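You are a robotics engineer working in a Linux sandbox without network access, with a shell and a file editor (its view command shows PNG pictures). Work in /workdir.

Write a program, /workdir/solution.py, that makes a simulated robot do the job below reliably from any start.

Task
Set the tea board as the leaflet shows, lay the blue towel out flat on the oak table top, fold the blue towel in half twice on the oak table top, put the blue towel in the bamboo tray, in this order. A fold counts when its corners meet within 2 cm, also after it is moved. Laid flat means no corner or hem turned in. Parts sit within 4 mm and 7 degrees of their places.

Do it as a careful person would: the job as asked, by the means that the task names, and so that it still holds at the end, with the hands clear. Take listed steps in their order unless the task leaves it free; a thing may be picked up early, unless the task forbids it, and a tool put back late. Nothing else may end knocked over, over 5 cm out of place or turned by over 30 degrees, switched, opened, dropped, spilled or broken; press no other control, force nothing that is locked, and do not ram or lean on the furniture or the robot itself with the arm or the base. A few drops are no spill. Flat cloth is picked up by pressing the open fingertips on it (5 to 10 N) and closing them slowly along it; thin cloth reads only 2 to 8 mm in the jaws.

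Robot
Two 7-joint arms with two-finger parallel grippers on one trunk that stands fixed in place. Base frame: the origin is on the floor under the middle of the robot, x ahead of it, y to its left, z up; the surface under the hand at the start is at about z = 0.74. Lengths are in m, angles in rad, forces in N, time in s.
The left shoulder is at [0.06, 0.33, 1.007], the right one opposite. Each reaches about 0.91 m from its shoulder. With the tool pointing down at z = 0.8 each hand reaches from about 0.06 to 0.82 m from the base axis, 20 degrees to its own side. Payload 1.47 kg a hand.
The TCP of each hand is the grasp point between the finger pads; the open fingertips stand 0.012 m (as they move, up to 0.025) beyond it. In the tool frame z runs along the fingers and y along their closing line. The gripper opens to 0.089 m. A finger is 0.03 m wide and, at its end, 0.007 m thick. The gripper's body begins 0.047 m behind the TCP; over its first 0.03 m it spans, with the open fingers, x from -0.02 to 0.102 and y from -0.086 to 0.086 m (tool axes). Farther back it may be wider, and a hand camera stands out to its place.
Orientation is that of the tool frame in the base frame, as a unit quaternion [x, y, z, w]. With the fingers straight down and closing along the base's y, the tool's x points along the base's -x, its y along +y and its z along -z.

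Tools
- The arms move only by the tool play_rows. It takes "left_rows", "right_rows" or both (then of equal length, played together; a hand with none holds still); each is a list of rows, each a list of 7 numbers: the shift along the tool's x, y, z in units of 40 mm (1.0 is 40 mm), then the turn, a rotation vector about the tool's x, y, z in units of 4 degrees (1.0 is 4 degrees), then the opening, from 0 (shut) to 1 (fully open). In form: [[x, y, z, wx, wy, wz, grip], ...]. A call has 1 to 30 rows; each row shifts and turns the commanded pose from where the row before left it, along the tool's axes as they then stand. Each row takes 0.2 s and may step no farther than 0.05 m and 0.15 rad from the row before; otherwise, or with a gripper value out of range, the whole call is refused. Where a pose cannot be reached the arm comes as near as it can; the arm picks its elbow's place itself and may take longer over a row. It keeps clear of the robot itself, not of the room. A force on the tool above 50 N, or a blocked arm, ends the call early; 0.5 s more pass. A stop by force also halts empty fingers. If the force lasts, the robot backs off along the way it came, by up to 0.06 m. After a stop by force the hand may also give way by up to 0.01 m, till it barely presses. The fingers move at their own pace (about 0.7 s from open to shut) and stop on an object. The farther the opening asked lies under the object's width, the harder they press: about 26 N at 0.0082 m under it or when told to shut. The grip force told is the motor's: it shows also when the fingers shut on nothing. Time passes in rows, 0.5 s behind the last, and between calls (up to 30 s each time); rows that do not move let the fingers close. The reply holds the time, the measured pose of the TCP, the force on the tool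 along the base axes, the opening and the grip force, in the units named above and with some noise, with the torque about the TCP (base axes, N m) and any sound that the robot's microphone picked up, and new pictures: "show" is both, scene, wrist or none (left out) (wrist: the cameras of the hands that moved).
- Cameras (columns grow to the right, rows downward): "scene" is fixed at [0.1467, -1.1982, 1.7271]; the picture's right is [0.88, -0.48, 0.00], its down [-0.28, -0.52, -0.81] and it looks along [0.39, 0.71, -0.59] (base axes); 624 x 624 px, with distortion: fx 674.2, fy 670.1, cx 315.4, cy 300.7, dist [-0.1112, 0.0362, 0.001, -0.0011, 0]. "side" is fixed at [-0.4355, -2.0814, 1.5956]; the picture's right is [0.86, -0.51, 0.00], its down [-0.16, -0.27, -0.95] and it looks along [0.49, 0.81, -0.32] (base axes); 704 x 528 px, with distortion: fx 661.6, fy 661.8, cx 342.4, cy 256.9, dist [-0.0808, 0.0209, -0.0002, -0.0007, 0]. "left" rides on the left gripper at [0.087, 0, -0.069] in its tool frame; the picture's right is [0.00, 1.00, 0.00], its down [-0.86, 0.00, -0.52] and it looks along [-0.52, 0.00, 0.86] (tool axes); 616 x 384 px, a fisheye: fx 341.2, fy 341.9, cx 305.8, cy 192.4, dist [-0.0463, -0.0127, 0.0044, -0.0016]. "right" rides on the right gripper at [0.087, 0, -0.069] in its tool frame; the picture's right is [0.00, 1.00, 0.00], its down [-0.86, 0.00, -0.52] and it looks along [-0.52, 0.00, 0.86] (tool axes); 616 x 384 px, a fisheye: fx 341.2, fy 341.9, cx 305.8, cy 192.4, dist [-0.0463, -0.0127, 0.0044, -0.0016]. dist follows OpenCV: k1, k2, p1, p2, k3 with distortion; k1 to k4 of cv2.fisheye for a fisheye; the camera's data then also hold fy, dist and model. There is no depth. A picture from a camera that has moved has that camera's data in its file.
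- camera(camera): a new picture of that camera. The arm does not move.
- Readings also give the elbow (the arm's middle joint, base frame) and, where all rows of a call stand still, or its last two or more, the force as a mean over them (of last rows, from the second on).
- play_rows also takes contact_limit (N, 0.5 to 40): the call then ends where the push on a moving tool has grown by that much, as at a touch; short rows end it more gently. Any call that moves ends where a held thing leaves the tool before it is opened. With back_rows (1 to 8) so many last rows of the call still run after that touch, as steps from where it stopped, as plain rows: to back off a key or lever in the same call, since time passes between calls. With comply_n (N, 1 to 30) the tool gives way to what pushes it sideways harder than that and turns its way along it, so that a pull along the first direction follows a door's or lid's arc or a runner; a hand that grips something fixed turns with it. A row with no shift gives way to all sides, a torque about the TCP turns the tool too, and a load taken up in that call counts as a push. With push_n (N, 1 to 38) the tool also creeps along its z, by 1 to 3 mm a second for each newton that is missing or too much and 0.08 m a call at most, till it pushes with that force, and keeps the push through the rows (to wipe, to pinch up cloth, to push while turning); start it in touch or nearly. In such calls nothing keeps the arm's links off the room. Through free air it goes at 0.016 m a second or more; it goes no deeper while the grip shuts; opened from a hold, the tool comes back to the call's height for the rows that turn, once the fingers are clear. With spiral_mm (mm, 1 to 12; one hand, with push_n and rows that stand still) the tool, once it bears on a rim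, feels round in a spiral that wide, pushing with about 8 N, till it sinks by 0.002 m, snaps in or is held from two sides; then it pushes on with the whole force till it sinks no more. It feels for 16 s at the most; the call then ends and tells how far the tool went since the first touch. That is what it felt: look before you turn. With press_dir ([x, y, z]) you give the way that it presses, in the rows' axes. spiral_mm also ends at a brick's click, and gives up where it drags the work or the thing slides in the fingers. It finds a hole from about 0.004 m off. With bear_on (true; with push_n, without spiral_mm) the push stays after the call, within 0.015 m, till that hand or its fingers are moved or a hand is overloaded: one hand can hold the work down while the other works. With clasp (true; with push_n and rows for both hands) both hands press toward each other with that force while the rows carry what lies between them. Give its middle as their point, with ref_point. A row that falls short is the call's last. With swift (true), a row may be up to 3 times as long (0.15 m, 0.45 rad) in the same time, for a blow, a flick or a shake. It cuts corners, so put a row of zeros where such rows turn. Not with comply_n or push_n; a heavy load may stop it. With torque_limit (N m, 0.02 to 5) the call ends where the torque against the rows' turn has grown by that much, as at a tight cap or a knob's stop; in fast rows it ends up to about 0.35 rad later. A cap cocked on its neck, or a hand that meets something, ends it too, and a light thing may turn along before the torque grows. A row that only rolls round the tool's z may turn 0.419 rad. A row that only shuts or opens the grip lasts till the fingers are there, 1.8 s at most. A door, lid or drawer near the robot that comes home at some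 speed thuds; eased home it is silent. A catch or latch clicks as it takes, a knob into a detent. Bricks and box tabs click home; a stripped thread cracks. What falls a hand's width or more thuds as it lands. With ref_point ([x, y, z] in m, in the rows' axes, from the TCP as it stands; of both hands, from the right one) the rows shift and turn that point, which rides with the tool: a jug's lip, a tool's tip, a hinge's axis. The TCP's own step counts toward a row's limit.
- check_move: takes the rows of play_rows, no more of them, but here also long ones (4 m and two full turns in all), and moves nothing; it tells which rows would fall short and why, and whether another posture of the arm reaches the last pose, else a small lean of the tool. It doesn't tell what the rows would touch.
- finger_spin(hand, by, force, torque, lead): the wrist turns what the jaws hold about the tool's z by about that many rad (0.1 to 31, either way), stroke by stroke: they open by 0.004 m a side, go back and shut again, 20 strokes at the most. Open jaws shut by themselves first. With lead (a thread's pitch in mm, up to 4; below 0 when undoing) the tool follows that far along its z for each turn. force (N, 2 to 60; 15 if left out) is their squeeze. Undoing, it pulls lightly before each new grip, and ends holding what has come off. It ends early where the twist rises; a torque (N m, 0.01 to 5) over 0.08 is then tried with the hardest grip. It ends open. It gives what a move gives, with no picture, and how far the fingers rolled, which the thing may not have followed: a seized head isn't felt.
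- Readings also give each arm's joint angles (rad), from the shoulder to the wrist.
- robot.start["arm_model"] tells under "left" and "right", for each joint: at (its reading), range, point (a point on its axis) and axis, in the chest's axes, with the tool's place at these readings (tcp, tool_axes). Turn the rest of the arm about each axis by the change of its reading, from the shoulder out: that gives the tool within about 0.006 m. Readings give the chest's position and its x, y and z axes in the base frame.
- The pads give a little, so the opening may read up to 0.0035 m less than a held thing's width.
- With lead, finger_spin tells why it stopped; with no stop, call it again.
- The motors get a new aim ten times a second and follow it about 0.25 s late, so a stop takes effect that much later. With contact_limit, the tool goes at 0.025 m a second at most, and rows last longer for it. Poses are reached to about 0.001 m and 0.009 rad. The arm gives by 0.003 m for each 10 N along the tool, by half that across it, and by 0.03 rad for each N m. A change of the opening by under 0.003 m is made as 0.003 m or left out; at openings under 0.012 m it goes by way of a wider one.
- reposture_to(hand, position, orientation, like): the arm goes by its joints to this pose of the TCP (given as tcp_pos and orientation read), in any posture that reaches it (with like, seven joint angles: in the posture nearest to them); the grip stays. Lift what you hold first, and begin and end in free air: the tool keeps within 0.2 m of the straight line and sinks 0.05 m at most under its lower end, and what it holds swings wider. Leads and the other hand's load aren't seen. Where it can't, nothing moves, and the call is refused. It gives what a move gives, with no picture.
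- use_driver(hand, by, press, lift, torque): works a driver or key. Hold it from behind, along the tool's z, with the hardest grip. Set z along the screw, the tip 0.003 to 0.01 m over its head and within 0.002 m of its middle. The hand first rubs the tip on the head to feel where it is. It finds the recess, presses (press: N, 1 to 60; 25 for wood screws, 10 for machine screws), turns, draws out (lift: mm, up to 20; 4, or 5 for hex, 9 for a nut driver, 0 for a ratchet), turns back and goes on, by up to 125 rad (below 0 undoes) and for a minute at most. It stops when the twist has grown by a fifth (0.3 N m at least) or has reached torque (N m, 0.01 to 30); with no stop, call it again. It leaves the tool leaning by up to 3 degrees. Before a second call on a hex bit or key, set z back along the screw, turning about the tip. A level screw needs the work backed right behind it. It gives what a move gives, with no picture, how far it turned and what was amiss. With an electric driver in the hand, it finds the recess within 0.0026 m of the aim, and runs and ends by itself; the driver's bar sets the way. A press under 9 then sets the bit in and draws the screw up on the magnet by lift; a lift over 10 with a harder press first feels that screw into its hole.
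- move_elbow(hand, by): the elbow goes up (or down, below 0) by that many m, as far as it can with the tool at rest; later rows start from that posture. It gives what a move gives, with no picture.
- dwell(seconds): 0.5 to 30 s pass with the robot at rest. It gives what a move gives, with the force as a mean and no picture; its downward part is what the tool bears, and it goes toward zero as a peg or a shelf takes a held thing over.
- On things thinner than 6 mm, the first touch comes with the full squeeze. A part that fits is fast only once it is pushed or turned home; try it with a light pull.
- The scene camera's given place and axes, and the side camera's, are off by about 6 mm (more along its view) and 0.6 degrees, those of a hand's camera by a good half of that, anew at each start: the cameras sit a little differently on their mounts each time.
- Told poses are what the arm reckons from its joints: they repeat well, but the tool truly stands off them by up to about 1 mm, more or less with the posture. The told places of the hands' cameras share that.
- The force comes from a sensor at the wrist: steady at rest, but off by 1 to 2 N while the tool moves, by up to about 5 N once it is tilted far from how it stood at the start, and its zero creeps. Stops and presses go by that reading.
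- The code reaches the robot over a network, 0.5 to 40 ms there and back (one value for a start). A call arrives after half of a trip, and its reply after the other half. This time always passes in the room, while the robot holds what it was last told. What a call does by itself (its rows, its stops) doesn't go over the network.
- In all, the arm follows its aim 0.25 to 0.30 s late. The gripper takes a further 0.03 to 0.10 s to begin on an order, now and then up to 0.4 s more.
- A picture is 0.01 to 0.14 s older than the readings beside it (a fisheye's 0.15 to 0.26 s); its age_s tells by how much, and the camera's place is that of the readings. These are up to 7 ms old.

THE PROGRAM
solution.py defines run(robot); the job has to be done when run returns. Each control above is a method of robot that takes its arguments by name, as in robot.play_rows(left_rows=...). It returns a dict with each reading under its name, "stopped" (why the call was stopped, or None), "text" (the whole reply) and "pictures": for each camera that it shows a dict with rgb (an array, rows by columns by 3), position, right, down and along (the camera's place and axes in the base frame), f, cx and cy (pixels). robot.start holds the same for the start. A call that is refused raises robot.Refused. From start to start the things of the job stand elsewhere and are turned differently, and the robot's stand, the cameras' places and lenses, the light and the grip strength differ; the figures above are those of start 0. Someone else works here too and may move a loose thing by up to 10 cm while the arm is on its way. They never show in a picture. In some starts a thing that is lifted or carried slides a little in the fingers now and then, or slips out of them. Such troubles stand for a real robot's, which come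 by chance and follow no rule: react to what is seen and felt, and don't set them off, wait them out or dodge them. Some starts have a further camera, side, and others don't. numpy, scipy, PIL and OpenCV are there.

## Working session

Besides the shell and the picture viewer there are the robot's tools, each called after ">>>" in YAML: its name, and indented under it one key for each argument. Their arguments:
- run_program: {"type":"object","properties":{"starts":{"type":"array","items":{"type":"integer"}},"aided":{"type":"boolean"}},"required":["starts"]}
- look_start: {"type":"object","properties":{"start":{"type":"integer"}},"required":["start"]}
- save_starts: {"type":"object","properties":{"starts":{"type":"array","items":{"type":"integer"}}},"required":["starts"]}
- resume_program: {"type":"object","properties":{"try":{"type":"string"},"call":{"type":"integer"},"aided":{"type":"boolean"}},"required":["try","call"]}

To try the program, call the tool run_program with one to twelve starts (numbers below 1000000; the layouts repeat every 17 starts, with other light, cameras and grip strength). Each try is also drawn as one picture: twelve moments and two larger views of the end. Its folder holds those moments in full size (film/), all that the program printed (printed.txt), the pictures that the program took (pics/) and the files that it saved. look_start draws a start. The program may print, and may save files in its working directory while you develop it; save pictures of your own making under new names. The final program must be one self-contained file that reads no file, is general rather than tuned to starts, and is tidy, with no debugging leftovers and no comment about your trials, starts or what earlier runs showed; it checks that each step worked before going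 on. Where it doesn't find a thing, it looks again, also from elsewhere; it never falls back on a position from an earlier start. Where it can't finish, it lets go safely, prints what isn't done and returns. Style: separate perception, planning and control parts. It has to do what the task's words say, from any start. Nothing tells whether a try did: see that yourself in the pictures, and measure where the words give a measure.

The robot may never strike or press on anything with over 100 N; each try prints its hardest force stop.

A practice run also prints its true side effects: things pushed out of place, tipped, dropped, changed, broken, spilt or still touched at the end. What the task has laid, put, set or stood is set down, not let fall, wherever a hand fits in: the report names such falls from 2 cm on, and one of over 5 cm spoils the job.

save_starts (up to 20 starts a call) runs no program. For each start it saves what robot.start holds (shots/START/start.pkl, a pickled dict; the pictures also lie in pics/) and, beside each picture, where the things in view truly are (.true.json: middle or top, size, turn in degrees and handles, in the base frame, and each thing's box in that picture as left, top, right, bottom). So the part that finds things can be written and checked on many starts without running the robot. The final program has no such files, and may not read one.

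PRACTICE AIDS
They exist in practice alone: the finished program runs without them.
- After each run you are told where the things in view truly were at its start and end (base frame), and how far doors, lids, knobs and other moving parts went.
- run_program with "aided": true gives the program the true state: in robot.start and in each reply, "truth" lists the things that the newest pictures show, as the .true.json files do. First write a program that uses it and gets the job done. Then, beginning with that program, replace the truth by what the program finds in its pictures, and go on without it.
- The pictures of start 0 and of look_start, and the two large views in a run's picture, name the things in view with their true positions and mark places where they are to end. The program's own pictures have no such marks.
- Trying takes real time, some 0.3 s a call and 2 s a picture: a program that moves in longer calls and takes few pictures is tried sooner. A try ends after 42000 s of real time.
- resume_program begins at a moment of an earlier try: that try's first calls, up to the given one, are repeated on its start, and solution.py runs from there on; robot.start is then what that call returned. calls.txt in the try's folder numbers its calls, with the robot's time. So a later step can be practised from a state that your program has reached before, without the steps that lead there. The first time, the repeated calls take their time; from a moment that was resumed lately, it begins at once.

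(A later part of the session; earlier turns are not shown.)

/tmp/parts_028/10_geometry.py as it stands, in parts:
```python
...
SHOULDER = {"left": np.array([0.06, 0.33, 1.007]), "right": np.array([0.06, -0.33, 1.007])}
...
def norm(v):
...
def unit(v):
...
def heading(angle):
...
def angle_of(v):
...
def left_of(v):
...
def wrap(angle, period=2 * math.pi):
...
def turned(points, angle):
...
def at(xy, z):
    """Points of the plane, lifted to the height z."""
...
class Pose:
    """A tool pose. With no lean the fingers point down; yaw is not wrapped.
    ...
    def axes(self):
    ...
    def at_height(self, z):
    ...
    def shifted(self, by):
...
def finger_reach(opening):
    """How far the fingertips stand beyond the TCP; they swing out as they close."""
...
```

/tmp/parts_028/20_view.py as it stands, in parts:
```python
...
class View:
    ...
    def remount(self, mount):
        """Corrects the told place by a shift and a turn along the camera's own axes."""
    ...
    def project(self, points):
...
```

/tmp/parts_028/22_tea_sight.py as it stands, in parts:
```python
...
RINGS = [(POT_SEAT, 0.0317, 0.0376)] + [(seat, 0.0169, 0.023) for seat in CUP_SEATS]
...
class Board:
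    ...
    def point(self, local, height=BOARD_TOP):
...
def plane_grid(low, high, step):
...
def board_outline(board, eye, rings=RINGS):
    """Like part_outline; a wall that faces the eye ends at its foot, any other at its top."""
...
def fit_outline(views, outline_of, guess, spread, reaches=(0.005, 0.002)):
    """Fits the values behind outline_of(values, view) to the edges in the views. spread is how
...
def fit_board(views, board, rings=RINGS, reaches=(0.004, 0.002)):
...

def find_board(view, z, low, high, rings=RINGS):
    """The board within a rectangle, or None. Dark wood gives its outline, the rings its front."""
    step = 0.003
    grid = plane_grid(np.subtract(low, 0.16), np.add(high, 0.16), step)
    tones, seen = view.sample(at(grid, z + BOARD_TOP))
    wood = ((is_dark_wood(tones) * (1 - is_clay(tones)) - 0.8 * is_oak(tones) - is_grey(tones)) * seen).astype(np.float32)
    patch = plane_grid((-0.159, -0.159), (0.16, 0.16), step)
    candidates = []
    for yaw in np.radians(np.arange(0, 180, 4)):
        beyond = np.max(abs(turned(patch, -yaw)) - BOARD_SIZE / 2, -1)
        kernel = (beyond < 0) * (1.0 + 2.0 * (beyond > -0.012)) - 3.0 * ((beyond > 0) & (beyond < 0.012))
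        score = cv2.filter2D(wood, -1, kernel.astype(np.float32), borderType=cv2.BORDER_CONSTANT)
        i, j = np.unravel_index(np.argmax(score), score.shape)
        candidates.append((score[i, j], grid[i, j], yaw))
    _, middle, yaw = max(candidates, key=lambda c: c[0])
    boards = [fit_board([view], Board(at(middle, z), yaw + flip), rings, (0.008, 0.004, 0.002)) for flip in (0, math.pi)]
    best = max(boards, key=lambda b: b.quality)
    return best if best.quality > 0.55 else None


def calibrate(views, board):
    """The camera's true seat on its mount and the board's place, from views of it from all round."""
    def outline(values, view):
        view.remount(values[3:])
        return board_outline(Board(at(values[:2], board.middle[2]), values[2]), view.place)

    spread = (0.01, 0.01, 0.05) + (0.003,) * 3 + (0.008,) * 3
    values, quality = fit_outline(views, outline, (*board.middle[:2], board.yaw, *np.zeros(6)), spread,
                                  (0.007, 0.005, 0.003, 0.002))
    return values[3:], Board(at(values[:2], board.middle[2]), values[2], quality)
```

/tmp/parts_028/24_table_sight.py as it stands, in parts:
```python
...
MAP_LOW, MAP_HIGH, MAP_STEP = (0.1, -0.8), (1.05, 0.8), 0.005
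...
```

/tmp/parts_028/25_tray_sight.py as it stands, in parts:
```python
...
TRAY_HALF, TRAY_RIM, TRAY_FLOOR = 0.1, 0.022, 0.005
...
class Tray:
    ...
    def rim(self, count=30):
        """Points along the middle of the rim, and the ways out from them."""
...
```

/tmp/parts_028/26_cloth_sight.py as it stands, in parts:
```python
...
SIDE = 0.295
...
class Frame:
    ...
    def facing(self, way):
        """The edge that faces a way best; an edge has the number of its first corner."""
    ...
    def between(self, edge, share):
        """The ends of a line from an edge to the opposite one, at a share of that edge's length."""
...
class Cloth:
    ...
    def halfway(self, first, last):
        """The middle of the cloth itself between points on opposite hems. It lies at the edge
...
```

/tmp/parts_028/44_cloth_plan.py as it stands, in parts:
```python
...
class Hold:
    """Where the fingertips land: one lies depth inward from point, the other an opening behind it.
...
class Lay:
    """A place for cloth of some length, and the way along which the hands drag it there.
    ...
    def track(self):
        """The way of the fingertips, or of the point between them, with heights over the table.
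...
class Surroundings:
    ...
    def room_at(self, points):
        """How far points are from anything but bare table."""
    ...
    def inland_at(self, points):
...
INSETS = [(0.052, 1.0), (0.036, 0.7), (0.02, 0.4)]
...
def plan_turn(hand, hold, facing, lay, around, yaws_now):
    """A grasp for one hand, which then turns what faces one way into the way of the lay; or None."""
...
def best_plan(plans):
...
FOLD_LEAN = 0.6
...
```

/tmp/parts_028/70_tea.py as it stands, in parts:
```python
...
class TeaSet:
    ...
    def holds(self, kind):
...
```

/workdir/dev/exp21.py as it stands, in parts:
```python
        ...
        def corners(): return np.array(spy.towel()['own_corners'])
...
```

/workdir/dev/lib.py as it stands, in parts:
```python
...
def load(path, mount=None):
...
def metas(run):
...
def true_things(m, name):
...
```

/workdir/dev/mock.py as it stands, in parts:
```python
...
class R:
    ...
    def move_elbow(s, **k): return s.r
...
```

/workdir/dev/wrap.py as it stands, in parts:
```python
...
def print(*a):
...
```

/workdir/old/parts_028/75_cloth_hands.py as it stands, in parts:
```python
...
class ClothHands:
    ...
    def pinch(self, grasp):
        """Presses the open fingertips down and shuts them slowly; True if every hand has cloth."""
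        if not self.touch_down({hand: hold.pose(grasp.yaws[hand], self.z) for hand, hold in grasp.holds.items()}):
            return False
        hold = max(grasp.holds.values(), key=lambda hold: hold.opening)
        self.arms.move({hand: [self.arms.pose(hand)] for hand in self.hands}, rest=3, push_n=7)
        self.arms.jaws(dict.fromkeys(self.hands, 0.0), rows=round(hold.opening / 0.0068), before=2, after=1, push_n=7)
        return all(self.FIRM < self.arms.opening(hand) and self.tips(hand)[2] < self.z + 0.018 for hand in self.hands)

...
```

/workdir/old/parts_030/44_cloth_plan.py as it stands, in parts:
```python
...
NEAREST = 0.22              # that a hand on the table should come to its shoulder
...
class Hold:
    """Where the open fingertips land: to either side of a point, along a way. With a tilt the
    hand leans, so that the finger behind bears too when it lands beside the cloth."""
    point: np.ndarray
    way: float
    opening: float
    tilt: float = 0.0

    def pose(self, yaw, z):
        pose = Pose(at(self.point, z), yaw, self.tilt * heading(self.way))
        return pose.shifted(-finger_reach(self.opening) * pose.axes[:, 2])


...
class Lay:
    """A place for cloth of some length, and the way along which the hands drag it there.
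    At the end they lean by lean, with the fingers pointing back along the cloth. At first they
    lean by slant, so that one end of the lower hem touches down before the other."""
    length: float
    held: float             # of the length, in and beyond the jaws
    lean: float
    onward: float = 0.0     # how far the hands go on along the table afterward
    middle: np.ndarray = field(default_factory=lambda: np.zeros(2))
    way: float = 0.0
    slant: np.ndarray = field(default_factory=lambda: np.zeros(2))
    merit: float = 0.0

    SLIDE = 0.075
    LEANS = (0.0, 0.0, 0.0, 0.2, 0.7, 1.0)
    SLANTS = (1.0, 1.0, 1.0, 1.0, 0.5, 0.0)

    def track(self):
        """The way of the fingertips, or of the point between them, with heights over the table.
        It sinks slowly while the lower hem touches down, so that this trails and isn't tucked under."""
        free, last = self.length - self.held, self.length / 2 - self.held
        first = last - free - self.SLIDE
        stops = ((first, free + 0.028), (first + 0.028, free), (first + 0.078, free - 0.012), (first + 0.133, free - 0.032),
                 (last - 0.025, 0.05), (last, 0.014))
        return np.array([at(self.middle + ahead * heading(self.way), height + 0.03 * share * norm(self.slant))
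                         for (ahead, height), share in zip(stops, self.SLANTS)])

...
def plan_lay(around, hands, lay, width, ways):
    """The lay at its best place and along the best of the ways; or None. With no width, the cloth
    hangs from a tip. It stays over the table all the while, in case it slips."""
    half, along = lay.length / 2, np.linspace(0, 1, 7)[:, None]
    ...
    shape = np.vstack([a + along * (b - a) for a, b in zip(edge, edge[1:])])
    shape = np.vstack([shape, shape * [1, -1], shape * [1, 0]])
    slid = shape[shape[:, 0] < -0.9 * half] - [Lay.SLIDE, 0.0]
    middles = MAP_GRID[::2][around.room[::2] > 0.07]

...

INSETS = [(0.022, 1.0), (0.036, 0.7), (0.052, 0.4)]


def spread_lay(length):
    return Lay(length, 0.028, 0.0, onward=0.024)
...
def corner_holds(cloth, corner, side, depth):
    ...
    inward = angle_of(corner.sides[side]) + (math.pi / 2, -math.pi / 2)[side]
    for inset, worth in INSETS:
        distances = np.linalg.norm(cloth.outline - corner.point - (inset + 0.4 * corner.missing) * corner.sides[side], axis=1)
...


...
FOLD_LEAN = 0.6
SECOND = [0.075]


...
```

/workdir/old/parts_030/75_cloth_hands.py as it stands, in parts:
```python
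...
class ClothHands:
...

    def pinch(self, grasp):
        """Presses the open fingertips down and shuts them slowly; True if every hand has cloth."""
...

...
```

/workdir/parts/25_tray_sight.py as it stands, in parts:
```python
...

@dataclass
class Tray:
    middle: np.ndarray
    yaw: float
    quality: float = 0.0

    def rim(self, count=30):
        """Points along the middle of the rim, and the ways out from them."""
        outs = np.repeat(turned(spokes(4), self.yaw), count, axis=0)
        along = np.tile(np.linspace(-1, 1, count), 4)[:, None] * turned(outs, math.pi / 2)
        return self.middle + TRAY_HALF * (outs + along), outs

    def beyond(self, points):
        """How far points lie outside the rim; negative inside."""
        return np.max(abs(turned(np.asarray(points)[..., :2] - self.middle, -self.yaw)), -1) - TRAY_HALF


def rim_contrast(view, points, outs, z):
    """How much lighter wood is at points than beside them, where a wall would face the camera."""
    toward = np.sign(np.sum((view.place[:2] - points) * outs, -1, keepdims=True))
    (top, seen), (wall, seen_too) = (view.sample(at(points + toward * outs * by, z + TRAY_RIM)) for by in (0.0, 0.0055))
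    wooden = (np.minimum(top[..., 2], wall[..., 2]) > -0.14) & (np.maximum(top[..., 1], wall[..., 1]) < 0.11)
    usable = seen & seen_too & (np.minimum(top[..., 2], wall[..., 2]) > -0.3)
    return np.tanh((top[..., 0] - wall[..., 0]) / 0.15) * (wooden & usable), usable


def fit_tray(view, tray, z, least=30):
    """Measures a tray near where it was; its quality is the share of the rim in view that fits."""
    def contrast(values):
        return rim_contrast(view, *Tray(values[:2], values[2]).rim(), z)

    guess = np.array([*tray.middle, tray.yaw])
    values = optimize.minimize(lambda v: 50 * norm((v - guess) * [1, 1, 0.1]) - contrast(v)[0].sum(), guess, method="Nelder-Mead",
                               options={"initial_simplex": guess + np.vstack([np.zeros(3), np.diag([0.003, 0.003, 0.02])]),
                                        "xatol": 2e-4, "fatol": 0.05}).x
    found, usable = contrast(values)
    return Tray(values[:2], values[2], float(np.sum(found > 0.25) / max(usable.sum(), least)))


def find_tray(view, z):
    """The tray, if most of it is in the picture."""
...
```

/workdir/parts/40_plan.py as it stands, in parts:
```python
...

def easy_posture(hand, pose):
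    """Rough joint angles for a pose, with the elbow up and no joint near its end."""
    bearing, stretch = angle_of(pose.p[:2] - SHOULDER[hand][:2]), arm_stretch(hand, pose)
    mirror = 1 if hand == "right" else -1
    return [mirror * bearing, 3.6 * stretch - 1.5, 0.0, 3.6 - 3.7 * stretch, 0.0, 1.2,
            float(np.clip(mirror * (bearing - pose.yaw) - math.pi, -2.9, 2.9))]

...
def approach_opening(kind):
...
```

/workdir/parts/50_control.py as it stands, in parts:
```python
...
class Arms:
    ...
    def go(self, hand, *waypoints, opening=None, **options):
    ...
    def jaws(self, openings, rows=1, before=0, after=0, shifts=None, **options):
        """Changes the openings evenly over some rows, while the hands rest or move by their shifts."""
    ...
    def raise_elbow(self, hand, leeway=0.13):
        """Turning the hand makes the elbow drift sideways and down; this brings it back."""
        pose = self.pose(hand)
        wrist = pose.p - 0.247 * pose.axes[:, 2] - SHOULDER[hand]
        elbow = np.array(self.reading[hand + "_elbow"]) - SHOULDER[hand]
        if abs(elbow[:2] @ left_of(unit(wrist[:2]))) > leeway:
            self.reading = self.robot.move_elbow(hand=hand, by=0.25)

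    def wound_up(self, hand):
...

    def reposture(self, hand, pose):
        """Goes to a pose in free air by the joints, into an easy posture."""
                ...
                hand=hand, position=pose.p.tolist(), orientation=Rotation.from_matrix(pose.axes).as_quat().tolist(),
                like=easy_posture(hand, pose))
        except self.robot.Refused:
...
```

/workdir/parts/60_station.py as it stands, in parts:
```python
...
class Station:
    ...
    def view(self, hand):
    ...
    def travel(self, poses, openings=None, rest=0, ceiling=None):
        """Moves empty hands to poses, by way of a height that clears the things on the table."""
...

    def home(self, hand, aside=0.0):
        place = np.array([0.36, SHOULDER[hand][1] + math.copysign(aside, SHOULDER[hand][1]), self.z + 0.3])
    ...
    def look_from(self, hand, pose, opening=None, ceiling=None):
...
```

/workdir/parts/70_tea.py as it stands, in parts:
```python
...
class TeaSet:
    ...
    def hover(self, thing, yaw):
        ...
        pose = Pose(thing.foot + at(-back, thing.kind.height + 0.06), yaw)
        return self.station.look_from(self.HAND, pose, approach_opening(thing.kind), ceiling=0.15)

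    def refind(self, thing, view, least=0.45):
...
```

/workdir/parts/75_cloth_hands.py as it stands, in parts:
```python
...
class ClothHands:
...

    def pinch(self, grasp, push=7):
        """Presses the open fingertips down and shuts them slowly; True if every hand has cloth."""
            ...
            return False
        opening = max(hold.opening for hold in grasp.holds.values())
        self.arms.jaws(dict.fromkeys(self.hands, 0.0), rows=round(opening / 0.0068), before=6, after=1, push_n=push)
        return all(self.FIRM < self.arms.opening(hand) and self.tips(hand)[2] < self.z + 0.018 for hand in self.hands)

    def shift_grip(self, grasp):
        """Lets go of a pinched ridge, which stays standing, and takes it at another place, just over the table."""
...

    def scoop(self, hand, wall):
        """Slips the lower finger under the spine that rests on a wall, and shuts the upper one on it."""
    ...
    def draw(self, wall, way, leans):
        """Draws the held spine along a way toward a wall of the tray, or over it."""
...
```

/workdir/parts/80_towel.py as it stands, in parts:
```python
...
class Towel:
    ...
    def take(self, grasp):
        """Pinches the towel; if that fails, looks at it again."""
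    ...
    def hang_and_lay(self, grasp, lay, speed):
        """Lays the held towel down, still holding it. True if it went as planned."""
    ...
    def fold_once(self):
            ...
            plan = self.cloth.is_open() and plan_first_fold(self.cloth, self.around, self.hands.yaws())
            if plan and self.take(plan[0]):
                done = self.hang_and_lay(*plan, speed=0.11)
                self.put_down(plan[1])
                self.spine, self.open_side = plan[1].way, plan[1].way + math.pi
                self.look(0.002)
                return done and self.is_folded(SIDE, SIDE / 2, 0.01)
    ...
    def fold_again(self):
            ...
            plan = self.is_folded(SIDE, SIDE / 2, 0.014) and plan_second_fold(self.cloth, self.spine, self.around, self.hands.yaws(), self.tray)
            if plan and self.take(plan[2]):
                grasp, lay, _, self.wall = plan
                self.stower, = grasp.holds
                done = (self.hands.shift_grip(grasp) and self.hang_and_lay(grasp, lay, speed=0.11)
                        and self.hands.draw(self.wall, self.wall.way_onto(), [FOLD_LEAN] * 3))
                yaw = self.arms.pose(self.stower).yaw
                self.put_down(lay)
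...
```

```bash
cd /workdir; cp -r parts old/parts_031; python3 - <<'E'
import re
def sub(path, old, new, count=1):
    s=open(path).read(); assert old in s, (path, old); open(path,'w').write(s.replace(old,new,count))
P='parts/44_cloth_plan.py'
sub(P,'''    onward: float = 0.0     # how far the hands go on along the table afterward
''','''    onward: float = 0.0     # how far the hands go on along the table afterward
    slide: float = 0.075    # how far the lower hem is dragged
''')
sub(P,'''    SLIDE = 0.075
''','')
sub(P,'first = last - free - self.SLIDE','first = last - free - self.slide')
sub(P,'[Lay.SLIDE, 0.0]','[lay.slide, 0.0]')
sub(P,'''INSETS = [(0.022, 1.0), (0.036, 0.7), (0.052, 0.4)]


''','')
sub(P,'for inset, worth in INSETS:','for inset, worth in ((0.022, 1.0), (0.036, 0.7), (0.052, 0.4)):')
sub(P,'SECOND = [0.075]\n','SECOND = {"opening": 0.036, "push": 20}\n')
sub(P,'''    opening: float
    tilt: float = 0.0
''','''    opening: float
    tilt: float = 0.0
    push: float = 7.0
''')
s=open(P).read()
a=s.index('@dataclass\nclass Wall')
s=s[:a]+'''@dataclass
class Wall:
    """A side of the tray: the middle of its outer foot, and the way from there into the tray.
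    The folded towel's spine is rested on it, so that a finger gets under all four layers."""
    foot: np.ndarray
    way: float

    SHORT = 0.05            # how far before the wall the fold is laid flat
    PINCHED, SCOOPED = 0.015, 0.021         # how much of the spine is in the jaws
    SCOOP_LEAN, SCOOP_OPENING = 0.7, 0.06

    def places(self, *stops):
        """Places by how far they are past the wall and over the table."""
        return np.array([at(self.foot + past * heading(self.way), height) for past, height in stops])

    def lean(self, angle):
        return -angle * heading(self.way)

    def lay(self, slide):
        middle = self.foot - (self.SHORT + SIDE / 4) * heading(self.way)
        return Lay(SIDE / 2, self.PINCHED, FOLD_LEAN, slide=slide, middle=middle, way=self.way)

    def way_onto(self):
        """The fingertips' way from the end of the lay onto the rim."""
        return self.places((-0.025, TRAY_RIM + 0.016), (0.008, TRAY_RIM + 0.016), (0.014, TRAY_RIM + 0.009))

    def way_in(self):
        """The fingertips' way from the rim to where the towel lies in the middle of the tray."""
        end = TRAY_HALF + 0.005 + SIDE / 4 - self.SCOOPED
        return self.places((0.02, 0.05), (end - 0.025, 0.05), (end, TRAY_FLOOR + 0.016))

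    def scoop_pose(self, tip, yaw, opening):
        """The leaning hand with the inner edge of its lower fingertip at a place."""
        pose = Pose(tip, yaw, self.lean(self.SCOOP_LEAN))
        across = at(-heading(self.way) * math.cos(self.SCOOP_LEAN), math.sin(self.SCOOP_LEAN))
        return pose.shifted(opening / 2 * across - finger_reach(opening) * pose.axes[:, 2])

    def way_under(self):
        """The lower fingertip's way down into the tray, under the spine and up with it."""
        return self.places((0.065, 0.07), (0.052, 0.022), (0.05, 0.013), (0.022, 0.013), (0.012, 0.02), (0.005, 0.029))


def tray_walls(tray):
    return [Wall(tray.middle - (TRAY_HALF + 0.0025) * heading(way), way) for way in tray.yaw + np.arange(4) * math.pi / 2]


def lay_before(wall, hand, around):
    """The lay that ends before a wall, with as long a slide as there is room for. Its merit
    is zero if the longest one fits, and the arm reaches all the way."""
    def rated(slide):
        lay = wall.lay(slide)
        lying, dragged = (lay.middle + turned(plane_grid((-back, -SIDE / 4), (SIDE / 4, SIDE / 4 + 0.001), SIDE / 12), wall.way)
                          for back in (SIDE / 4 + 0.03, slide + 0.06))
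        room = min(around.room_at(lying).min() - 0.008, around.room_at(dragged).min() + 0.01, around.inland_at(lay.track()[0]) - 0.03)
        reaches = [norm(place[:2] + swing * heading(wall.way) - SHOULDER[hand][:2])
                   for place, swing in ((lay.track()[0], 0.0), (wall.foot, 0.16), (wall.way_in()[-1], 0.13))]
        return replace(lay, merit=4 * min(room, 0.0) + min(0.0, 0.68 - max(reaches)) + min(0.0, min(reaches) - 0.27)
                       + 0.3 * (slide - 0.16))

    return max(map(rated, (0.16, 0.13, 0.1, 0.075)), key=lambda lay: lay.merit)


def plan_second_fold(cloth, spine, around, yaws_now, tray):
    """A grasp for one hand on the middle of the once folded towel, a lay and the wall that it leads
    to; or None. The first fold faces the way spine, and its end is to touch down before the corners.
    The pinch is narrow and firm, so that both layers rise together."""
    a, b = cloth.frame.between((cloth.frame.facing(spine) + 3) % 4, 0.5)
    hold = Hold(cloth.halfway(a, b), angle_of(b - a), SECOND["opening"], push=SECOND["push"])
    plans = []
    for wall, hand in itertools.product(tray_walls(tray), SHOULDER):
        lay = lay_before(wall, hand, around)
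        for side in (0.0, math.pi) if lay.merit > -0.18 else ():
            grasp = plan_turn(hand, hold, hold.way + side, lay, around, yaws_now)
            if grasp:
                slant = -0.2 * np.sign(left_of(b - a) @ heading(spine)) * turned(left_of(unit(b - a)), grasp.turn)
                plans.append((grasp, replace(lay, slant=slant), wall))
    return best_plan(plans)
'''
open(P,'w').write(s)

P='parts/75_cloth_hands.py'
s=open(P).read()
a,b=s.index('    def shift_grip'),s.index('    def scoop')
open(P,'w').write(s[:a]+s[b:])
sub(P,'def pinch(self, grasp, push=7):','def pinch(self, grasp):')
sub(P,'''        opening = max(hold.opening for hold in grasp.holds.values())
        self.arms.jaws(dict.fromkeys(self.hands, 0.0), rows=round(opening / 0.0068), before=6, after=1, push_n=push)''',
'''        hold = max(grasp.holds.values(), key=lambda hold: hold.opening)
        self.arms.jaws(dict.fromkeys(self.hands, 0.0), rows=round(hold.opening / 0.0068), before=6, after=1, push_n=hold.push)''')
P='parts/80_towel.py'
sub(P,'''            if plan and self.take(plan[2]):
                grasp, lay, _, self.wall = plan
                self.stower, = grasp.holds
                done = (self.hands.shift_grip(grasp) and self.hang_and_lay(grasp, lay, speed=0.11)
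                        and self.hands.draw(self.wall, self.wall.way_onto(), [FOLD_LEAN] * 3))
''','''            if plan and self.take(plan[0]):
                grasp, lay, self.wall = plan
                self.stower, = grasp.holds
                done = self.hang_and_lay(grasp, lay, speed=0.11) and self.hands.draw(self.wall, self.wall.way_onto(), [FOLD_LEAN] * 3)
''')

P='parts/40_plan.py'
sub(P,'''def easy_posture(hand, pose):
    """Rough joint angles for a pose, with the elbow up and no joint near its end."""''','''def easy_posture(hand, pose, swing=0.0):
    """Rough joint angles for a pose, with the elbow up or swung outward, and no joint near its end."""''')
sub(P,'''    return [mirror * bearing, 3.6 * stretch - 1.5, 0.0, 3.6 - 3.7 * stretch, 0.0, 1.2,
            float(np.clip(mirror * (bearing - pose.yaw) - math.pi, -2.9, 2.9))]''','''    return [mirror * bearing + 0.7 * swing, 3.6 * stretch - 1.5, -swing, 3.6 - 3.7 * stretch, -swing, 1.2,
            float(np.clip(mirror * (bearing - pose.yaw) - math.pi + 0.6 * swing, -2.9, 2.9))]''')
P='parts/50_control.py'
sub(P,'def reposture(self, hand, pose):','def reposture(self, hand, pose, swing=0.0):')
sub(P,'like=easy_posture(hand, pose))','like=easy_posture(hand, pose, swing))')
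sub(P,'''        pose = self.pose(hand)
        wrist = pose.p - 0.247 * pose.axes[:, 2] - SHOULDER[hand]
        elbow = np.array(self.reading[hand + "_elbow"]) - SHOULDER[hand]
        if abs(elbow[:2] @ left_of(unit(wrist[:2]))) > leeway:
            self.reading = self.robot.move_elbow(hand=hand, by=0.25)
''','''        if abs(self.elbow_outward(hand)) > leeway:
            self.reading = self.robot.move_elbow(hand=hand, by=0.25)

    def elbow_outward(self, hand):
        """How far the elbow is beside the line from the shoulder to the wrist, away from the trunk."""
        pose = self.pose(hand)
        wrist = pose.p - 0.247 * pose.axes[:, 2] - SHOULDER[hand]
        elbow = np.array(self.reading[hand + "_elbow"]) - SHOULDER[hand]
        return math.copysign(1, SHOULDER[hand][1]) * elbow[:2] @ left_of(unit(wrist[:2]))
''')
P='parts/60_station.py'
sub(P,'''    def home(self, hand, aside=0.0):''','''    def swing_elbow_out(self, hand):
        """Close to its shoulder, a hand only gets down to the table with the elbow away from the trunk."""
        here = self.arms.pose(hand)
        if norm((here.p - SHOULDER[hand])[:2]) < NEAREST and self.arms.elbow_outward(hand) < 0.02:
            high = here.at_height(self.z + self.TRAVEL)
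            if self.arms.go(hand, high) and self.arms.reposture(hand, high, swing=0.45):
                self.arms.go(hand, here, rest=2)

    def home(self, hand, aside=0.0):''')
P='parts/70_tea.py'
sub(P,'''        return self.station.look_from(self.HAND, pose, approach_opening(thing.kind), ceiling=0.15)
''','''        self.station.travel({self.HAND: pose}, {self.HAND: approach_opening(thing.kind)}, rest=2, ceiling=0.15)
        self.station.swing_elbow_out(self.HAND)
        return self.station.view(self.HAND)
''')
E
grep -n "side = \|edge = (frame.facing" parts/44_cloth_plan.py; cat parts/24_table_sight.py parts/25_tray_sight.py
```

```text
61:        side = left_of(heading(self.way))
66:        aside = self.across() * math.copysign(SIDE / 2 - 0.03, SHOULDER[hand][1]) * (len(hands) == 2)

# ---------------------------------------------------------------- perception: the table

MAP_LOW, MAP_HIGH, MAP_STEP = (0.1, -0.8), (1.05, 0.8), 0.005
MAP_GRID = plane_grid(MAP_LOW, MAP_HIGH, MAP_STEP)


def map_cells(points):
    cells = np.round((np.asarray(points)[..., :2] - MAP_LOW) / MAP_STEP).astype(int)
    return tuple(np.moveaxis(np.clip(cells, 0, np.array(MAP_GRID.shape[:2]) - 1), -1, 0))


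def biggest_patch(mask):
    labels, count = ndimage.label(mask)
    return labels == 1 + np.argmax(np.bincount(labels.ravel())[1:]) if count else mask


class TableMap:
    """Where bare table top has been seen, and where something else."""

    def __init__(self):
        self.top = np.zeros(MAP_GRID.shape[:2], bool)
        self.seen = np.zeros_like(self.top)
        self.oak, self.other = np.zeros(self.top.shape), np.zeros(self.top.shape)

    def add(self, view, z):
        tones, seen = view.sample(at(MAP_GRID, z))
        seen &= np.linalg.norm(MAP_GRID - view.place[:2], axis=-1) < 1.3 * (view.place[2] - z)
        oak = biggest_patch(ndimage.binary_opening((is_oak(tones) > 0.5) & seen, np.ones((3, 3))))
        self.top |= oak
        self.seen |= seen
        self.oak += oak
        self.other += seen & ~oak & (is_blue(tones) < 0.5)

    def add_under(self, points):
        """Counts in the table under something that stands on it."""
        covered = np.zeros_like(self.top)
        covered[map_cells(points)] = True
        self.top |= ndimage.binary_dilation(covered, np.ones((5, 5)))

    def inland(self):
        """How far each place lies inside the table's near edge and its two ends. The floor can
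        look like oak in one picture, but it does not end along a straight line in all of them."""
        share = (self.oak + 1e-3) / (self.oak + self.other + 2e-3)
        drops = -np.dstack([ndimage.gaussian_filter(share, 1.5, order=order) for order in ((1, 0), (0, 1))])
        known = ndimage.binary_erosion(self.seen, np.ones((7, 7)))
        places = MAP_GRID - MAP_GRID[self.oak > self.other].mean(0)

        def edge(out, among):
            offsets = np.round(places[among] @ out / MAP_STEP).astype(int).clip(0)
            steps = np.bincount(offsets, drops[among] @ out * (offsets > 0), 1)
            return steps.max(), out, np.argmax(steps) * MAP_STEP - places @ out

        _, out, inside = max((edge(heading(angle), known) for angle in np.radians(np.arange(160, 200.1, 0.5))),
                             key=lambda found: found[0])
        ends = [edge(side * left_of(out), known & (abs(inside - 0.1) < 0.1)) for side in (-1, 1)]
        return np.min([inside] + [distance for strength, _, distance in ends if strength > 3], axis=0)

    def surface(self):
        """The table top with the gaps closed that things on it leave."""
        padded = np.pad(biggest_patch(self.top), 12)
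        closed = ndimage.binary_closing(padded, np.ones((21, 21)))
        return ndimage.binary_fill_holes(closed)[12:-12, 12:-12]

    def backdrop(self, z):
        """Points of what leans at the far side of the table: the leaflet, or the wall."""
        surface, points = self.surface(), []
        rises = np.arange(0.0, 0.28, 0.015)
        for j in range(0, surface.shape[1], 2):
            on = np.flatnonzero(surface[:, j])
            if len(on) < 30:
                continue
            ends = np.flatnonzero(~surface[:, j] & self.seen[:, j] & (np.arange(len(surface)) > on[29]))
            if len(ends):
                points.append(at(MAP_GRID[ends[0], j] + rises[:, None] * [0.48, 0.0], z + rises))
        return np.vstack(points) if points else np.zeros((0, 3))


def towel_points(views, z):
    """Points over the towel, as high as a crumpled one may stand."""
    blue, bare = np.zeros(MAP_GRID.shape[:2], bool), np.zeros(MAP_GRID.shape[:2], bool)
    for view in views:
        tones, seen = view.sample(at(MAP_GRID, z + 0.01))
        blue |= seen & (is_blue(tones) > 0.5)
        bare |= seen & (is_oak(tones) > 0.5)
    cloth = ndimage.binary_closing(blue & ~bare, np.ones((3, 3)))
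    cloth = biggest_patch(ndimage.binary_opening(cloth, np.ones((3, 3))))
    heights = np.minimum(0.06, 0.01 + 2.0 * MAP_STEP * ndimage.distance_transform_edt(cloth))
    return at(MAP_GRID[cloth], z + heights[cloth])


# ---------------------------------------------------------------- perception: the tray

TRAY_HALF, TRAY_RIM, TRAY_FLOOR = 0.1, 0.022, 0.005


@dataclass
class Tray:
    middle: np.ndarray
    yaw: float
    quality: float = 0.0

    def rim(self, count=30):
        """Points along the middle of the rim, and the ways out from them."""
        outs = np.repeat(turned(spokes(4), self.yaw), count, axis=0)
        along = np.tile(np.linspace(-1, 1, count), 4)[:, None] * turned(outs, math.pi / 2)
        return self.middle + TRAY_HALF * (outs + along), outs

    def beyond(self, points):
        """How far points lie outside the rim; negative inside."""
        return np.max(abs(turned(np.asarray(points)[..., :2] - self.middle, -self.yaw)), -1) - TRAY_HALF


def rim_contrast(view, points, outs, z):
    """How much lighter wood is at points than beside them, where a wall would face the camera."""
    toward = np.sign(np.sum((view.place[:2] - points) * outs, -1, keepdims=True))
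    (top, seen), (wall, seen_too) = (view.sample(at(points + toward * outs * by, z + TRAY_RIM)) for by in (0.0, 0.0055))
    wooden = (np.minimum(top[..., 2], wall[..., 2]) > -0.14) & (np.maximum(top[..., 1], wall[..., 1]) < 0.11)
    usable = seen & seen_too & (np.minimum(top[..., 2], wall[..., 2]) > -0.3)
    return np.tanh((top[..., 0] - wall[..., 0]) / 0.15) * (wooden & usable), usable


def fit_tray(view, tray, z, least=30):
    """Measures a tray near where it was; its quality is the share of the rim in view that fits."""
    def contrast(values):
        return rim_contrast(view, *Tray(values[:2], values[2]).rim(), z)

    guess = np.array([*tray.middle, tray.yaw])
    values = optimize.minimize(lambda v: 50 * norm((v - guess) * [1, 1, 0.1]) - contrast(v)[0].sum(), guess, method="Nelder-Mead",
                               options={"initial_simplex": guess + np.vstack([np.zeros(3), np.diag([0.003, 0.003, 0.02])]),
                                        "xatol": 2e-4, "fatol": 0.05}).x
    found, usable = contrast(values)
    return Tray(values[:2], values[2], float(np.sum(found > 0.25) / max(usable.sum(), least)))


def find_tray(view, z):
    """The tray, if most of it is in the picture."""
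    step = 0.003
    grid = plane_grid(view.place[:2] - 0.55, view.place[:2] + 0.55, step)
    patch = plane_grid((-0.141, -0.141), (0.142, 0.142), step)
    candidates = []
    for yaw in np.radians(np.arange(-45, 45, 3.75)):
        score = 0.0
        for out in turned(np.eye(2), yaw):
            lines = (abs(abs(patch @ out) - TRAY_HALF) < 0.6 * step) & (abs(patch @ left_of(out)) < TRAY_HALF)
            contrast = rim_contrast(view, grid, out, z)[0].astype(np.float32)
            score = score + cv2.filter2D(contrast, -1, (lines / lines.sum()).astype(np.float32), borderType=cv2.BORDER_CONSTANT)
        i, j = np.unravel_index(np.argmax(score), score.shape)
        candidates.append(Tray(grid[i, j], yaw, score[i, j] / 2))
    best = fit_tray(view, max(candidates, key=lambda tray: tray.quality), z, 85)
    return best if best.quality > 0.75 else None
```

```bash
cd /workdir; python3 - <<'E'
def sub(path, old, new, count=1):
    s=open(path).read(); assert old in s, (path, old); open(path,'w').write(s.replace(old,new,count))
P='parts/44_cloth_plan.py'
sub(P,'''                slant = -0.2 * np.sign(left_of(b - a) @ heading(spine)) * turned(left_of(unit(b - a)), grasp.turn)
                plans.append((grasp, replace(lay, slant=slant), wall))''','''                plans.append((grasp, replace(lay, slant=0.2 * heading(hold.way + math.pi / 2 + grasp.turn)), wall))''')
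P='parts/22_tea_sight.py'
s=open(P).read()
s=s[:s.index('def calibrate')]+'''def calibrate(views, board):
    """The camera's true seat on its mount and the board's place, from views of it from all round.
    The seats' pixels in each view by itself give a first guess, and all the edges the rest."""
    def board_of(values, view):
        view.remount(values[3:])
        return Board(at(values[:2], board.middle[2]), values[2])

    seats, sightings = np.array([seat for seat, _, _ in RINGS]), []
    for view in views:
        found = find_board(view, board.middle[2], board.middle[:2] - 0.02, board.middle[:2] + 0.02, least=0.4)
        if found and abs(wrap(found.yaw - board.yaw)) < 0.1:
            sightings.append((view, view.project(found.point(seats))))

    def misses(steps):
        values = guess + steps * spread
        return np.concatenate([0.3 * steps] + [(view.project(seen_seats(values, view)) - pixels).ravel() for view, pixels in sightings])

    def seen_seats(values, view):
        return board_of(values, view).point(seats)

    guess = np.array([*board.middle[:2], board.yaw, *np.zeros(6)])
    spread = np.array((0.01, 0.01, 0.05) + (0.003,) * 3 + (0.008,) * 3)
    guess = guess + spread * optimize.least_squares(misses, np.zeros(9), loss="soft_l1", f_scale=2.0).x
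    values, quality = fit_outline(views, lambda values, view: board_outline(board_of(values, view), view.place), guess, spread,
                                  (0.005, 0.003, 0.002))
    return values[3:], Board(at(values[:2], board.middle[2]), values[2], quality)
'''
s=s.replace('def find_board(view, z, low, high, rings=RINGS):','def find_board(view, z, low, high, rings=RINGS, least=0.55):').replace('return best if best.quality > 0.55 else None','return best if best.quality > least else None')
open(P,'w').write(s)
E
cat > /tmp/c.py <<'E'
exec(open('/workdir/dev/lib.py').read())
import os,time
for run in sys.argv[1:]:
    M=list(metas(run))
    i=[k for k,(f,m) in enumerate(M) if m['who'][0]=='calibrate'][0]
    far=[load(f,np.zeros(6)) for f,m in M[i-2:i]]; near=[load(f,np.zeros(6)) for f,m in M[i:i+4]]
    t=true_things(M[i][1],'tea board')[0]
    b=max(filter(None,[find_board(v,.74,MAP_LOW,MAP_HIGH) for v in far]),key=lambda b:b.quality)
    t0=time.time(); mount,board=calibrate(near+far,b)
    print(run,(mount*1000).round(1),(np.array(M[i+5][1]['mount'])*1000).round(1),((board.middle[:2]-t['centre'][:2])*1000).round(1),[round(fit_board([v],board).quality,2) for v in near],'%.1f'%(time.time()-t0))
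E
python3 /tmp/c.py $(ls runs | grep 031_) & python3 /tmp/c.py $(ls runs | grep 030_) > /tmp/c2.txt; wait; cat /tmp/c2.txt
```

```text
031_start1020 [-0.4  2.7  3.1  0.1 -7.  -2.3] [-0.4  2.7  3.1  0.2 -7.  -2.3] [ 0.3 -0.1] [0.89, 0.9, 0.98, 0.8] 3.0
031_start1038 [-0.4  0.7  4.8 -0.9 -4.  -3.5] [-0.4  0.7  4.8 -0.9 -4.  -3.5] [-0.2  0.2] [0.83, 0.87, 0.93, 0.81] 2.1
031_start1056 [-1.2  3.2 -2.1  2.7 -2.6 -0.3] [-1.2  3.2 -2.1  2.7 -2.6 -0.3] [0.  1.3] [0.87, 0.91, 0.99, 0.87] 3.5
031_start1074 [ 2.  -1.1 -8.8 -6.7 -1.9 -2.9] [ 2.  -1.1 -8.8 -6.7 -1.9 -2.9] [0.7 0.8] [0.9, 0.96, 0.99, 0.84] 3.3
031_start1094 [ 0.   3.2 -7.1  4.9  5.8  4. ] [ 0.   3.2 -7.1  5.   5.8  4. ] [0.1 0.6] [0.87, 0.86, 0.89, 0.8] 3.4
031_start1112 [ 2.5  3.2 -8.6 -1.6  5.6  0.2] [ 2.5  3.2 -8.6 -1.6  5.7  0.2] [ 0.5 -0.2] [0.88, 0.91, 0.95, 0.82] 3.0
031_start1130 [-0.8  0.4 -0.   1.9 -4.3  1.1] [-0.8  0.4 -0.   1.9 -4.3  1.1] [-0.7  0.2] [0.78, 0.84, 0.88, 0.74] 3.5
031_start1148 [ 1.4  4.3 -5.3 -0.7 -0.8  3.5] [ 1.4  4.3 -5.3 -0.7 -0.8  3.5] [-0.2 -0.3] [0.81, 0.86, 0.88, 0.77] 3.1
031_start1168 [  3.8  -3.    4.5  -2.  -12.2   5.7] [0. 0. 0. 0. 0. 0.] [0.  0.7] [0.84, 0.87, 0.94, 0.78] 3.1
031_start1186 [ 2.3  1.3 -5.8 -2.6 -0.2 -0.1] [ 2.3  1.3 -5.8 -2.6 -0.2 -0.1] [-0.3  0.1] [0.88, 0.94, 0.99, 0.83] 3.3
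031_start1205 [-0.8  1.4 -7.6 -3.8  1.8  3.3] [-0.8  1.4 -7.6 -3.8  1.8  3.3] [-0.7  0.2] [0.84, 0.87, 0.94, 0.79] 3.1
031_start1223 [ 1.2 -1.6 -5.3 -2.6 -1.1 -0.4] [ 1.2 -1.6 -5.3 -2.6 -1.1 -0.4] [-0.  -0.1] [0.83, 0.89, 0.97, 0.67] 1.9
030_start833 [-1.5 -3.3 -9.3  0.6  3.4  0.9] [-1.5 -3.3 -9.3  0.6  3.3  0.9] [0.6 0.2] [0.84, 0.89, 0.94, 0.77] 2.5
030_start848 [-3.2  0.1  0.5 -2.4 -2.3 -6.6] [-3.2  0.1  0.5 -2.4 -2.3 -6.6] [-0.5  0.8] [0.88, 0.95, 0.96, 0.87] 3.4
030_start851 [-9.8 12.2 15.1 10.  -9.9 -3.1] [ 6.6  4.1  9.8 -6.1  4.5 -2. ] [ 12.6 -12.8] [0.85, 0.12, 0.11, 0.19] 3.3
030_start866 [ 1.7  1.9  0.6 -2.5  1.6 -5.1] [ 1.7  1.9  0.6 -2.5  1.6 -5.1] [ 0.1 -0. ] [0.81, 0.88, 0.95, 0.74] 2.9
030_start869 [ 2.5  1.8 -4.8 -1.7  2.3 -5.1] [ 2.5  1.8 -4.8 -1.7  2.3 -5.1] [-0.2  0.9] [0.88, 0.88, 0.97, 0.84] 2.7
030_start887 [0.5 0.7 5.7 4.2 6.  2.4] [0.3 0.8 5.7 4.1 5.4 2.4] [0.5 0.6] [0.84, 0.89, 0.99, 0.82] 2.4
030_start905 [ 1.2  4.1 -1.7 -1.5 -8.6  2.8] [ 1.2  4.1 -1.7 -1.5 -8.6  2.8] [-0.   0.9] [0.88, 0.96, 0.95, 0.83] 3.2
030_start923 [ 0.1 -2.5  5.3  1.9  1.1  2.5] [ 0.1 -2.5  5.3  1.9  1.1  2.5] [-0.8  0. ] [0.82, 0.85, 0.95, 0.78] 3.0
030_start943 [-1.  -0.5 -4.  -3.4  1.2  5.2] [-1.  -0.5 -4.  -3.4  1.2  5.2] [-0.2  0.3] [0.88, 0.83, 0.94, 0.79] 3.2
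030_start961 [-1.8  1.4  3.6 -2.3 -4.  -1.7] [-1.8  1.4  3.6 -2.3 -4.  -1.7] [0.5 0.1] [0.81, 0.88, 0.9, 0.82] 3.0
030_start980 [ 0.8  0.6 -1.6 -1.5 -2.2  5. ] [ 0.7  0.5 -1.6 -1.5 -2.3  4.9] [0. 0.] [0.81, 0.82, 0.89, 0.77] 1.9
030_start999 [ 1.7  4.9  0.6  0.3 -1.8 -1.2] [ 1.7  4.9  0.6  0.3 -1.8 -1.2] [-0.1  0.4] [0.81, 0.88, 0.93, 0.77] 2.3
```

```bash
cd /workdir; cat > /tmp/c3.py <<'E'
exec(open('/workdir/dev/lib.py').read())
M=list(metas('030_start851'))
for f,m in M[:9]: print(f[-9:],m['who'],true_things(m,'tea board')[0]['centre'],true_things(m,'tea board')[0]['yaw'])
i=2
far=[load(f,np.zeros(6)) for f,m in M[i-2:i]]; near=[load(f,np.zeros(6)) for f,m in M[i:i+4]]
b=max(filter(None,[find_board(v,.74,MAP_LOW,MAP_HIGH) for v in far]),key=lambda b:b.quality); print(b)
for v in near+far: print(find_board(v,.74,b.middle[:2]-.02,b.middle[:2]+.02,least=0.0))
E
python3 /tmp/c3.py
```

```text
005_right ['lookout', 'look_from', 'view'] [0.586, -0.259, 0.748] -88.0
007_right ['lookout', 'look_from', 'view'] [0.586, -0.259, 0.748] -88.0
010_right ['calibrate', 'look_from', 'view'] [0.586, -0.259, 0.748] -88.0
012_right ['calibrate', 'look_from', 'view'] [0.586, -0.259, 0.748] -88.0
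015_right ['calibrate', 'look_from', 'view'] [0.586, -0.259, 0.748] -88.0
017_right ['calibrate', 'look_from', 'view'] [0.586, -0.259, 0.748] -88.0
020_right ['measure_pot', 'look_from', 'view'] [0.586, -0.259, 0.748] -88.0
022_right ['hover', 'look_from', 'view'] [0.586, -0.259, 0.748] -88.0
029_right ['take_and_set', 'deliver', 'view'] [0.586, -0.259, 0.748] -88.0
Board(middle=array([ 0.58798434, -0.26026589,  0.74      ]), yaw=np.float64(4.74777719377538), quality=0.7813504823151125)
Board(middle=array([ 0.58208532, -0.26473786,  0.74      ]), yaw=np.float64(4.739853241379063), quality=0.46329113924050636)
Board(middle=array([ 0.57945403, -0.25790928,  0.74      ]), yaw=np.float64(4.747147066859665), quality=0.3125)
Board(middle=array([ 0.58840114, -0.25423011,  0.74      ]), yaw=np.float64(4.741732663941766), quality=0.3564102564102564)
Board(middle=array([ 0.59225536, -0.26284068,  0.74      ]), yaw=np.float64(4.741905554614566), quality=0.25)
Board(middle=array([ 0.5875965 , -0.27214514,  0.74      ]), yaw=np.float64(4.7459165735628135), quality=0.6777777777777778)
Board(middle=array([ 0.58795506, -0.26026114,  0.74      ]), yaw=np.float64(4.747788366012384), quality=0.7788461538461539)
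```

```bash
cd /workdir; sed -i 's/least=0.4)/least=0.15)/' parts/22_tea_sight.py; python3 /tmp/c.py 030_start851 031_start1168 $(ls runs | grep 029_) 2>&1 & python3 /tmp/c.py $(ls runs | grep -E "028_|021_") > /tmp/c2.txt 2>&1; wait; cat /tmp/c2.txt
```

```text
030_start851 [ 6.6  4.1  9.8 -6.1  4.5 -2. ] [ 6.6  4.1  9.8 -6.1  4.5 -2. ] [0.2 0.4] [0.86, 0.92, 0.97, 0.84] 3.3
031_start1168 [  3.8  -3.    4.5  -1.9 -12.2   5.7] [0. 0. 0. 0. 0. 0.] [0.  0.7] [0.84, 0.87, 0.94, 0.78] 3.0
029_start620 [-0.7  1.2  0.4  8.1 -3.2  4.4] [-0.7  1.2  0.4  8.  -3.2  4.5] [-0.3 -0.2] [0.79, 0.85, 0.9, 0.76] 2.3
029_start640 [-1.  -1.9 -3.3  6.3 -4.2 -3.2] [-1.  -1.9 -3.3  6.2 -4.3 -3.3] [-0.4  0.3] [0.86, 0.9, 0.95, 0.77] 2.5
029_start646 [-0.  -2.6 -1.1 -1.7  1.1  1.5] [-0.  -2.6 -1.1 -1.8  1.1  1.6] [0.3 1. ] [0.88, 0.89, 0.98, 0.82] 2.0
029_start664 [ 1.3  3.   0.6  1.6 -1.3  5.5] [ 1.3  3.   0.6  1.6 -1.3  5.5] [-0.5  0.1] [0.89, 0.91, 0.98, 0.87] 2.8
029_start682 [ 0.7 -1.2 -1.1  5.  -0.6 -2.6] [ 0.7 -1.2 -1.1  5.  -0.6 -2.6] [-0.5  1. ] [0.85, 0.89, 0.95, 0.82] 1.9
029_start700 [ 0.9  3.8 -5.4 -2.1  2.5 -2.9] [ 0.9  3.8 -5.4 -2.1  2.5 -2.9] [0.5 0.7] [0.84, 0.87, 0.94, 0.86] 2.8
029_start718 [ 4.7 -0.3 -0.1  0.3  1.5 -0.1] [ 4.7 -0.3 -0.1  0.3  1.5 -0.1] [0.5 0.2] [0.84, 0.88, 0.93, 0.79] 2.2
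029_start736 [-1.1  1.4 -2.6  0.2 -5.6 -0.7] [-1.1  1.4 -2.6  0.2 -5.6 -0.7] [-0.1 -0.6] [0.83, 0.9, 0.95, 0.74] 3.1
029_start757 [ 0.5  2.5 -5.3 -1.8 -0.7  1.6] [ 0.5  2.5 -5.3 -1.8 -0.7  1.5] [ 0.  -0.1] [0.85, 0.94, 0.97, 0.79] 3.5
029_start778 [ 3.   2.3 -1.6  8.5 -7.1 -0.8] [ 3.   2.3 -1.6  8.5 -7.1 -0.8] [-0.6 -0.1] [0.91, 0.9, 0.97, 0.82] 3.1
029_start797 [-0.7  2.4 -3.   5.   0.1  0.1] [-0.7  2.4 -3.   5.   0.1  0.1] [ 0.1 -0.5] [0.91, 0.9, 0.95, 0.85] 2.4
029_start815 [-2.5 -1.2 -1.4  1.1  1.7 -4.8] [-2.5 -1.2 -1.4  1.1  1.7 -4.8] [-0.2  0.3] [0.86, 0.89, 0.99, 0.84] 2.7
021_start210 [ 1.5 -1.9 -2.6  1.4  2.7  2.3] [ 1.5 -1.8 -2.6  1.4  2.7  2.3] [-0.  -0.1] [0.8, 0.81, 0.89, 0.79] 3.1
021_start228 [-2.3  1.5  1.8 -3.2  4.7  1.6] [-2.3  1.5  1.8 -3.2  4.7  1.7] [-0.8  0. ] [0.77, 0.78, 0.9, 0.77] 2.3
021_start248 [ 2.   4.1 -1.3 -8.7 -4.4 -2.7] [ 2.   4.1 -1.3 -8.7 -4.4 -2.7] [-0.4 -0.3] [0.84, 0.89, 0.97, 0.74] 3.1
021_start267 [-0.1  0.8  1.1  1.9  1.1  3.8] [-0.1  0.8  1.1  1.9  1.1  3.9] [0.4 0.1] [0.88, 0.9, 0.96, 0.84] 2.8
021_start288 [-0.5  1.2  8.1 -3.2 -2.3  1.9] [-0.5  1.2  8.1 -3.2 -2.3  1.9] [ 0.1 -0.2] [0.82, 0.88, 0.96, 0.82] 3.1
021_start304 [-3.1  5.  -1.  -5.2 -3.6 -0.5] [-3.1  5.  -1.  -5.2 -3.6 -0.5] [0.6 1.1] [0.93, 0.9, 0.97, 0.89] 2.0
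021_start309 [-0.3  1.5  2.6  2.5 -7.3 -5.7] [-0.3  1.5  2.6  2.5 -7.3 -5.8] [ 0.5 -0. ] [0.82, 0.86, 0.96, 0.81] 3.5
021_start325 [-0.8 -1.8  0.4  1.2 -6.8  3.9] [-0.8 -1.7  0.4  1.2 -6.8  3.9] [-0.4  0.4] [0.8, 0.89, 0.93, 0.7] 3.2
021_start353 [ 4.6  3.2 -5.5 -3.3  8.9 -0.2] [ 4.6  3.2 -5.5 -3.3  9.  -0.2] [ 0.2 -0.5] [0.83, 0.9, 0.95, 0.77] 3.9
021_start357 [ 0.2 -3.2 -1.1  2.2 -6.8  2.8] [ 0.2 -3.2 -1.1  2.2 -6.8  2.8] [-0.   0.2] [0.89, 0.9, 0.97, 0.78] 2.7
021_start379 [ 0.7  0.4 -2.4  2.3 -0.7 -1.3] [ 0.7  0.5 -2.4  2.2 -0.7 -1.3] [-0.1 -0.1] [0.94, 0.9, 0.99, 0.89] 2.4
021_start399 [-1.6  2.   3.9  1.  -6.3  2.7] [-1.6  2.   3.9  1.  -6.3  2.7] [-0.5  0.6] [0.8, 0.85, 0.9, 0.76] 2.2
028_start408 [-0.2  1.9 -2.3 -0.7 -1.9 -6. ] [-0.2  2.  -2.3 -0.7 -1.9 -6. ] [-0.1  0.3] [0.86, 0.88, 0.96, 0.8] 2.4
028_start426 [ 1.2  1.3 -8.1 -3.5  5.5  1.7] [ 1.2  1.3 -8.1 -3.5  5.5  1.7] [-1.1  0.3] [0.9, 0.9, 1.0, 0.86] 2.3
028_start444 [ 1.4  1.6 -4.  -6.2 -1.6  1.4] [ 1.4  1.5 -3.9 -6.2 -1.6  1.4] [-0.   0.4] [0.85, 0.91, 0.97, 0.81] 2.4
028_start462 [-3.9  2.  -5.1 -1.8  3.4 -0.3] [-3.9  2.  -5.1 -1.8  3.4 -0.3] [ 0.2 -0.6] [0.94, 0.89, 0.98, 0.89] 2.5
028_start480 [ 2.9  0.5 -5.7 -5.9 -3.6 -2.1] [ 2.9  0.5 -5.7 -5.9 -3.6 -2.1] [0.3 0.6] [0.91, 0.89, 0.96, 0.77] 2.5
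028_start500 [ 2.4  1.7 -1.6  6.7 -3.4 -6.6] [ 2.4  1.7 -1.6  6.7 -3.4 -6.6] [-0.1 -0.1] [0.82, 0.86, 0.9, 0.77] 2.3
028_start519 [ 2.1 -2.4 -4.9  7.2 -5.1  3.1] [ 2.1 -2.4 -4.9  7.3 -5.2  3.1] [0.4 0.3] [0.81, 0.86, 0.86, 0.74] 2.0
028_start538 [-1.2 -2.  -4.6  5.3 -7.2  0.4] [-1.2 -2.  -4.6  5.4 -7.3  0.4] [0.6 0.2] [0.91, 0.89, 0.98, 0.87] 2.3
028_start556 [ 0.2 -0.2  3.1 -0.  -0.1 -2.5] [ 0.2 -0.2  3.2 -0.1 -0.1 -2.5] [-0.6  0.1] [0.9, 0.9, 0.98, 0.9] 2.5
028_start574 [ -1.6   1.8  -1.5 -10.1   1.1   2.5] [ -1.6   1.8  -1.5 -10.1   1.1   2.4] [-0.4  0.8] [0.87, 0.9, 0.98, 0.81] 2.4
028_start593 [ 0.2 -3.3 -8.9  0.5 -3.4  5. ] [ 0.2 -3.3 -8.9  0.5 -3.4  5. ] [ 0.2 -0.1] [0.88, 0.89, 0.95, 0.8] 2.5
028_start611 [-2.   3.5 -1.1  2.6 -4.   4.6] [-2.   3.5 -1.1  2.6 -4.   4.6] [0.4 0.1] [0.87, 0.88, 0.92, 0.77] 2.4
```

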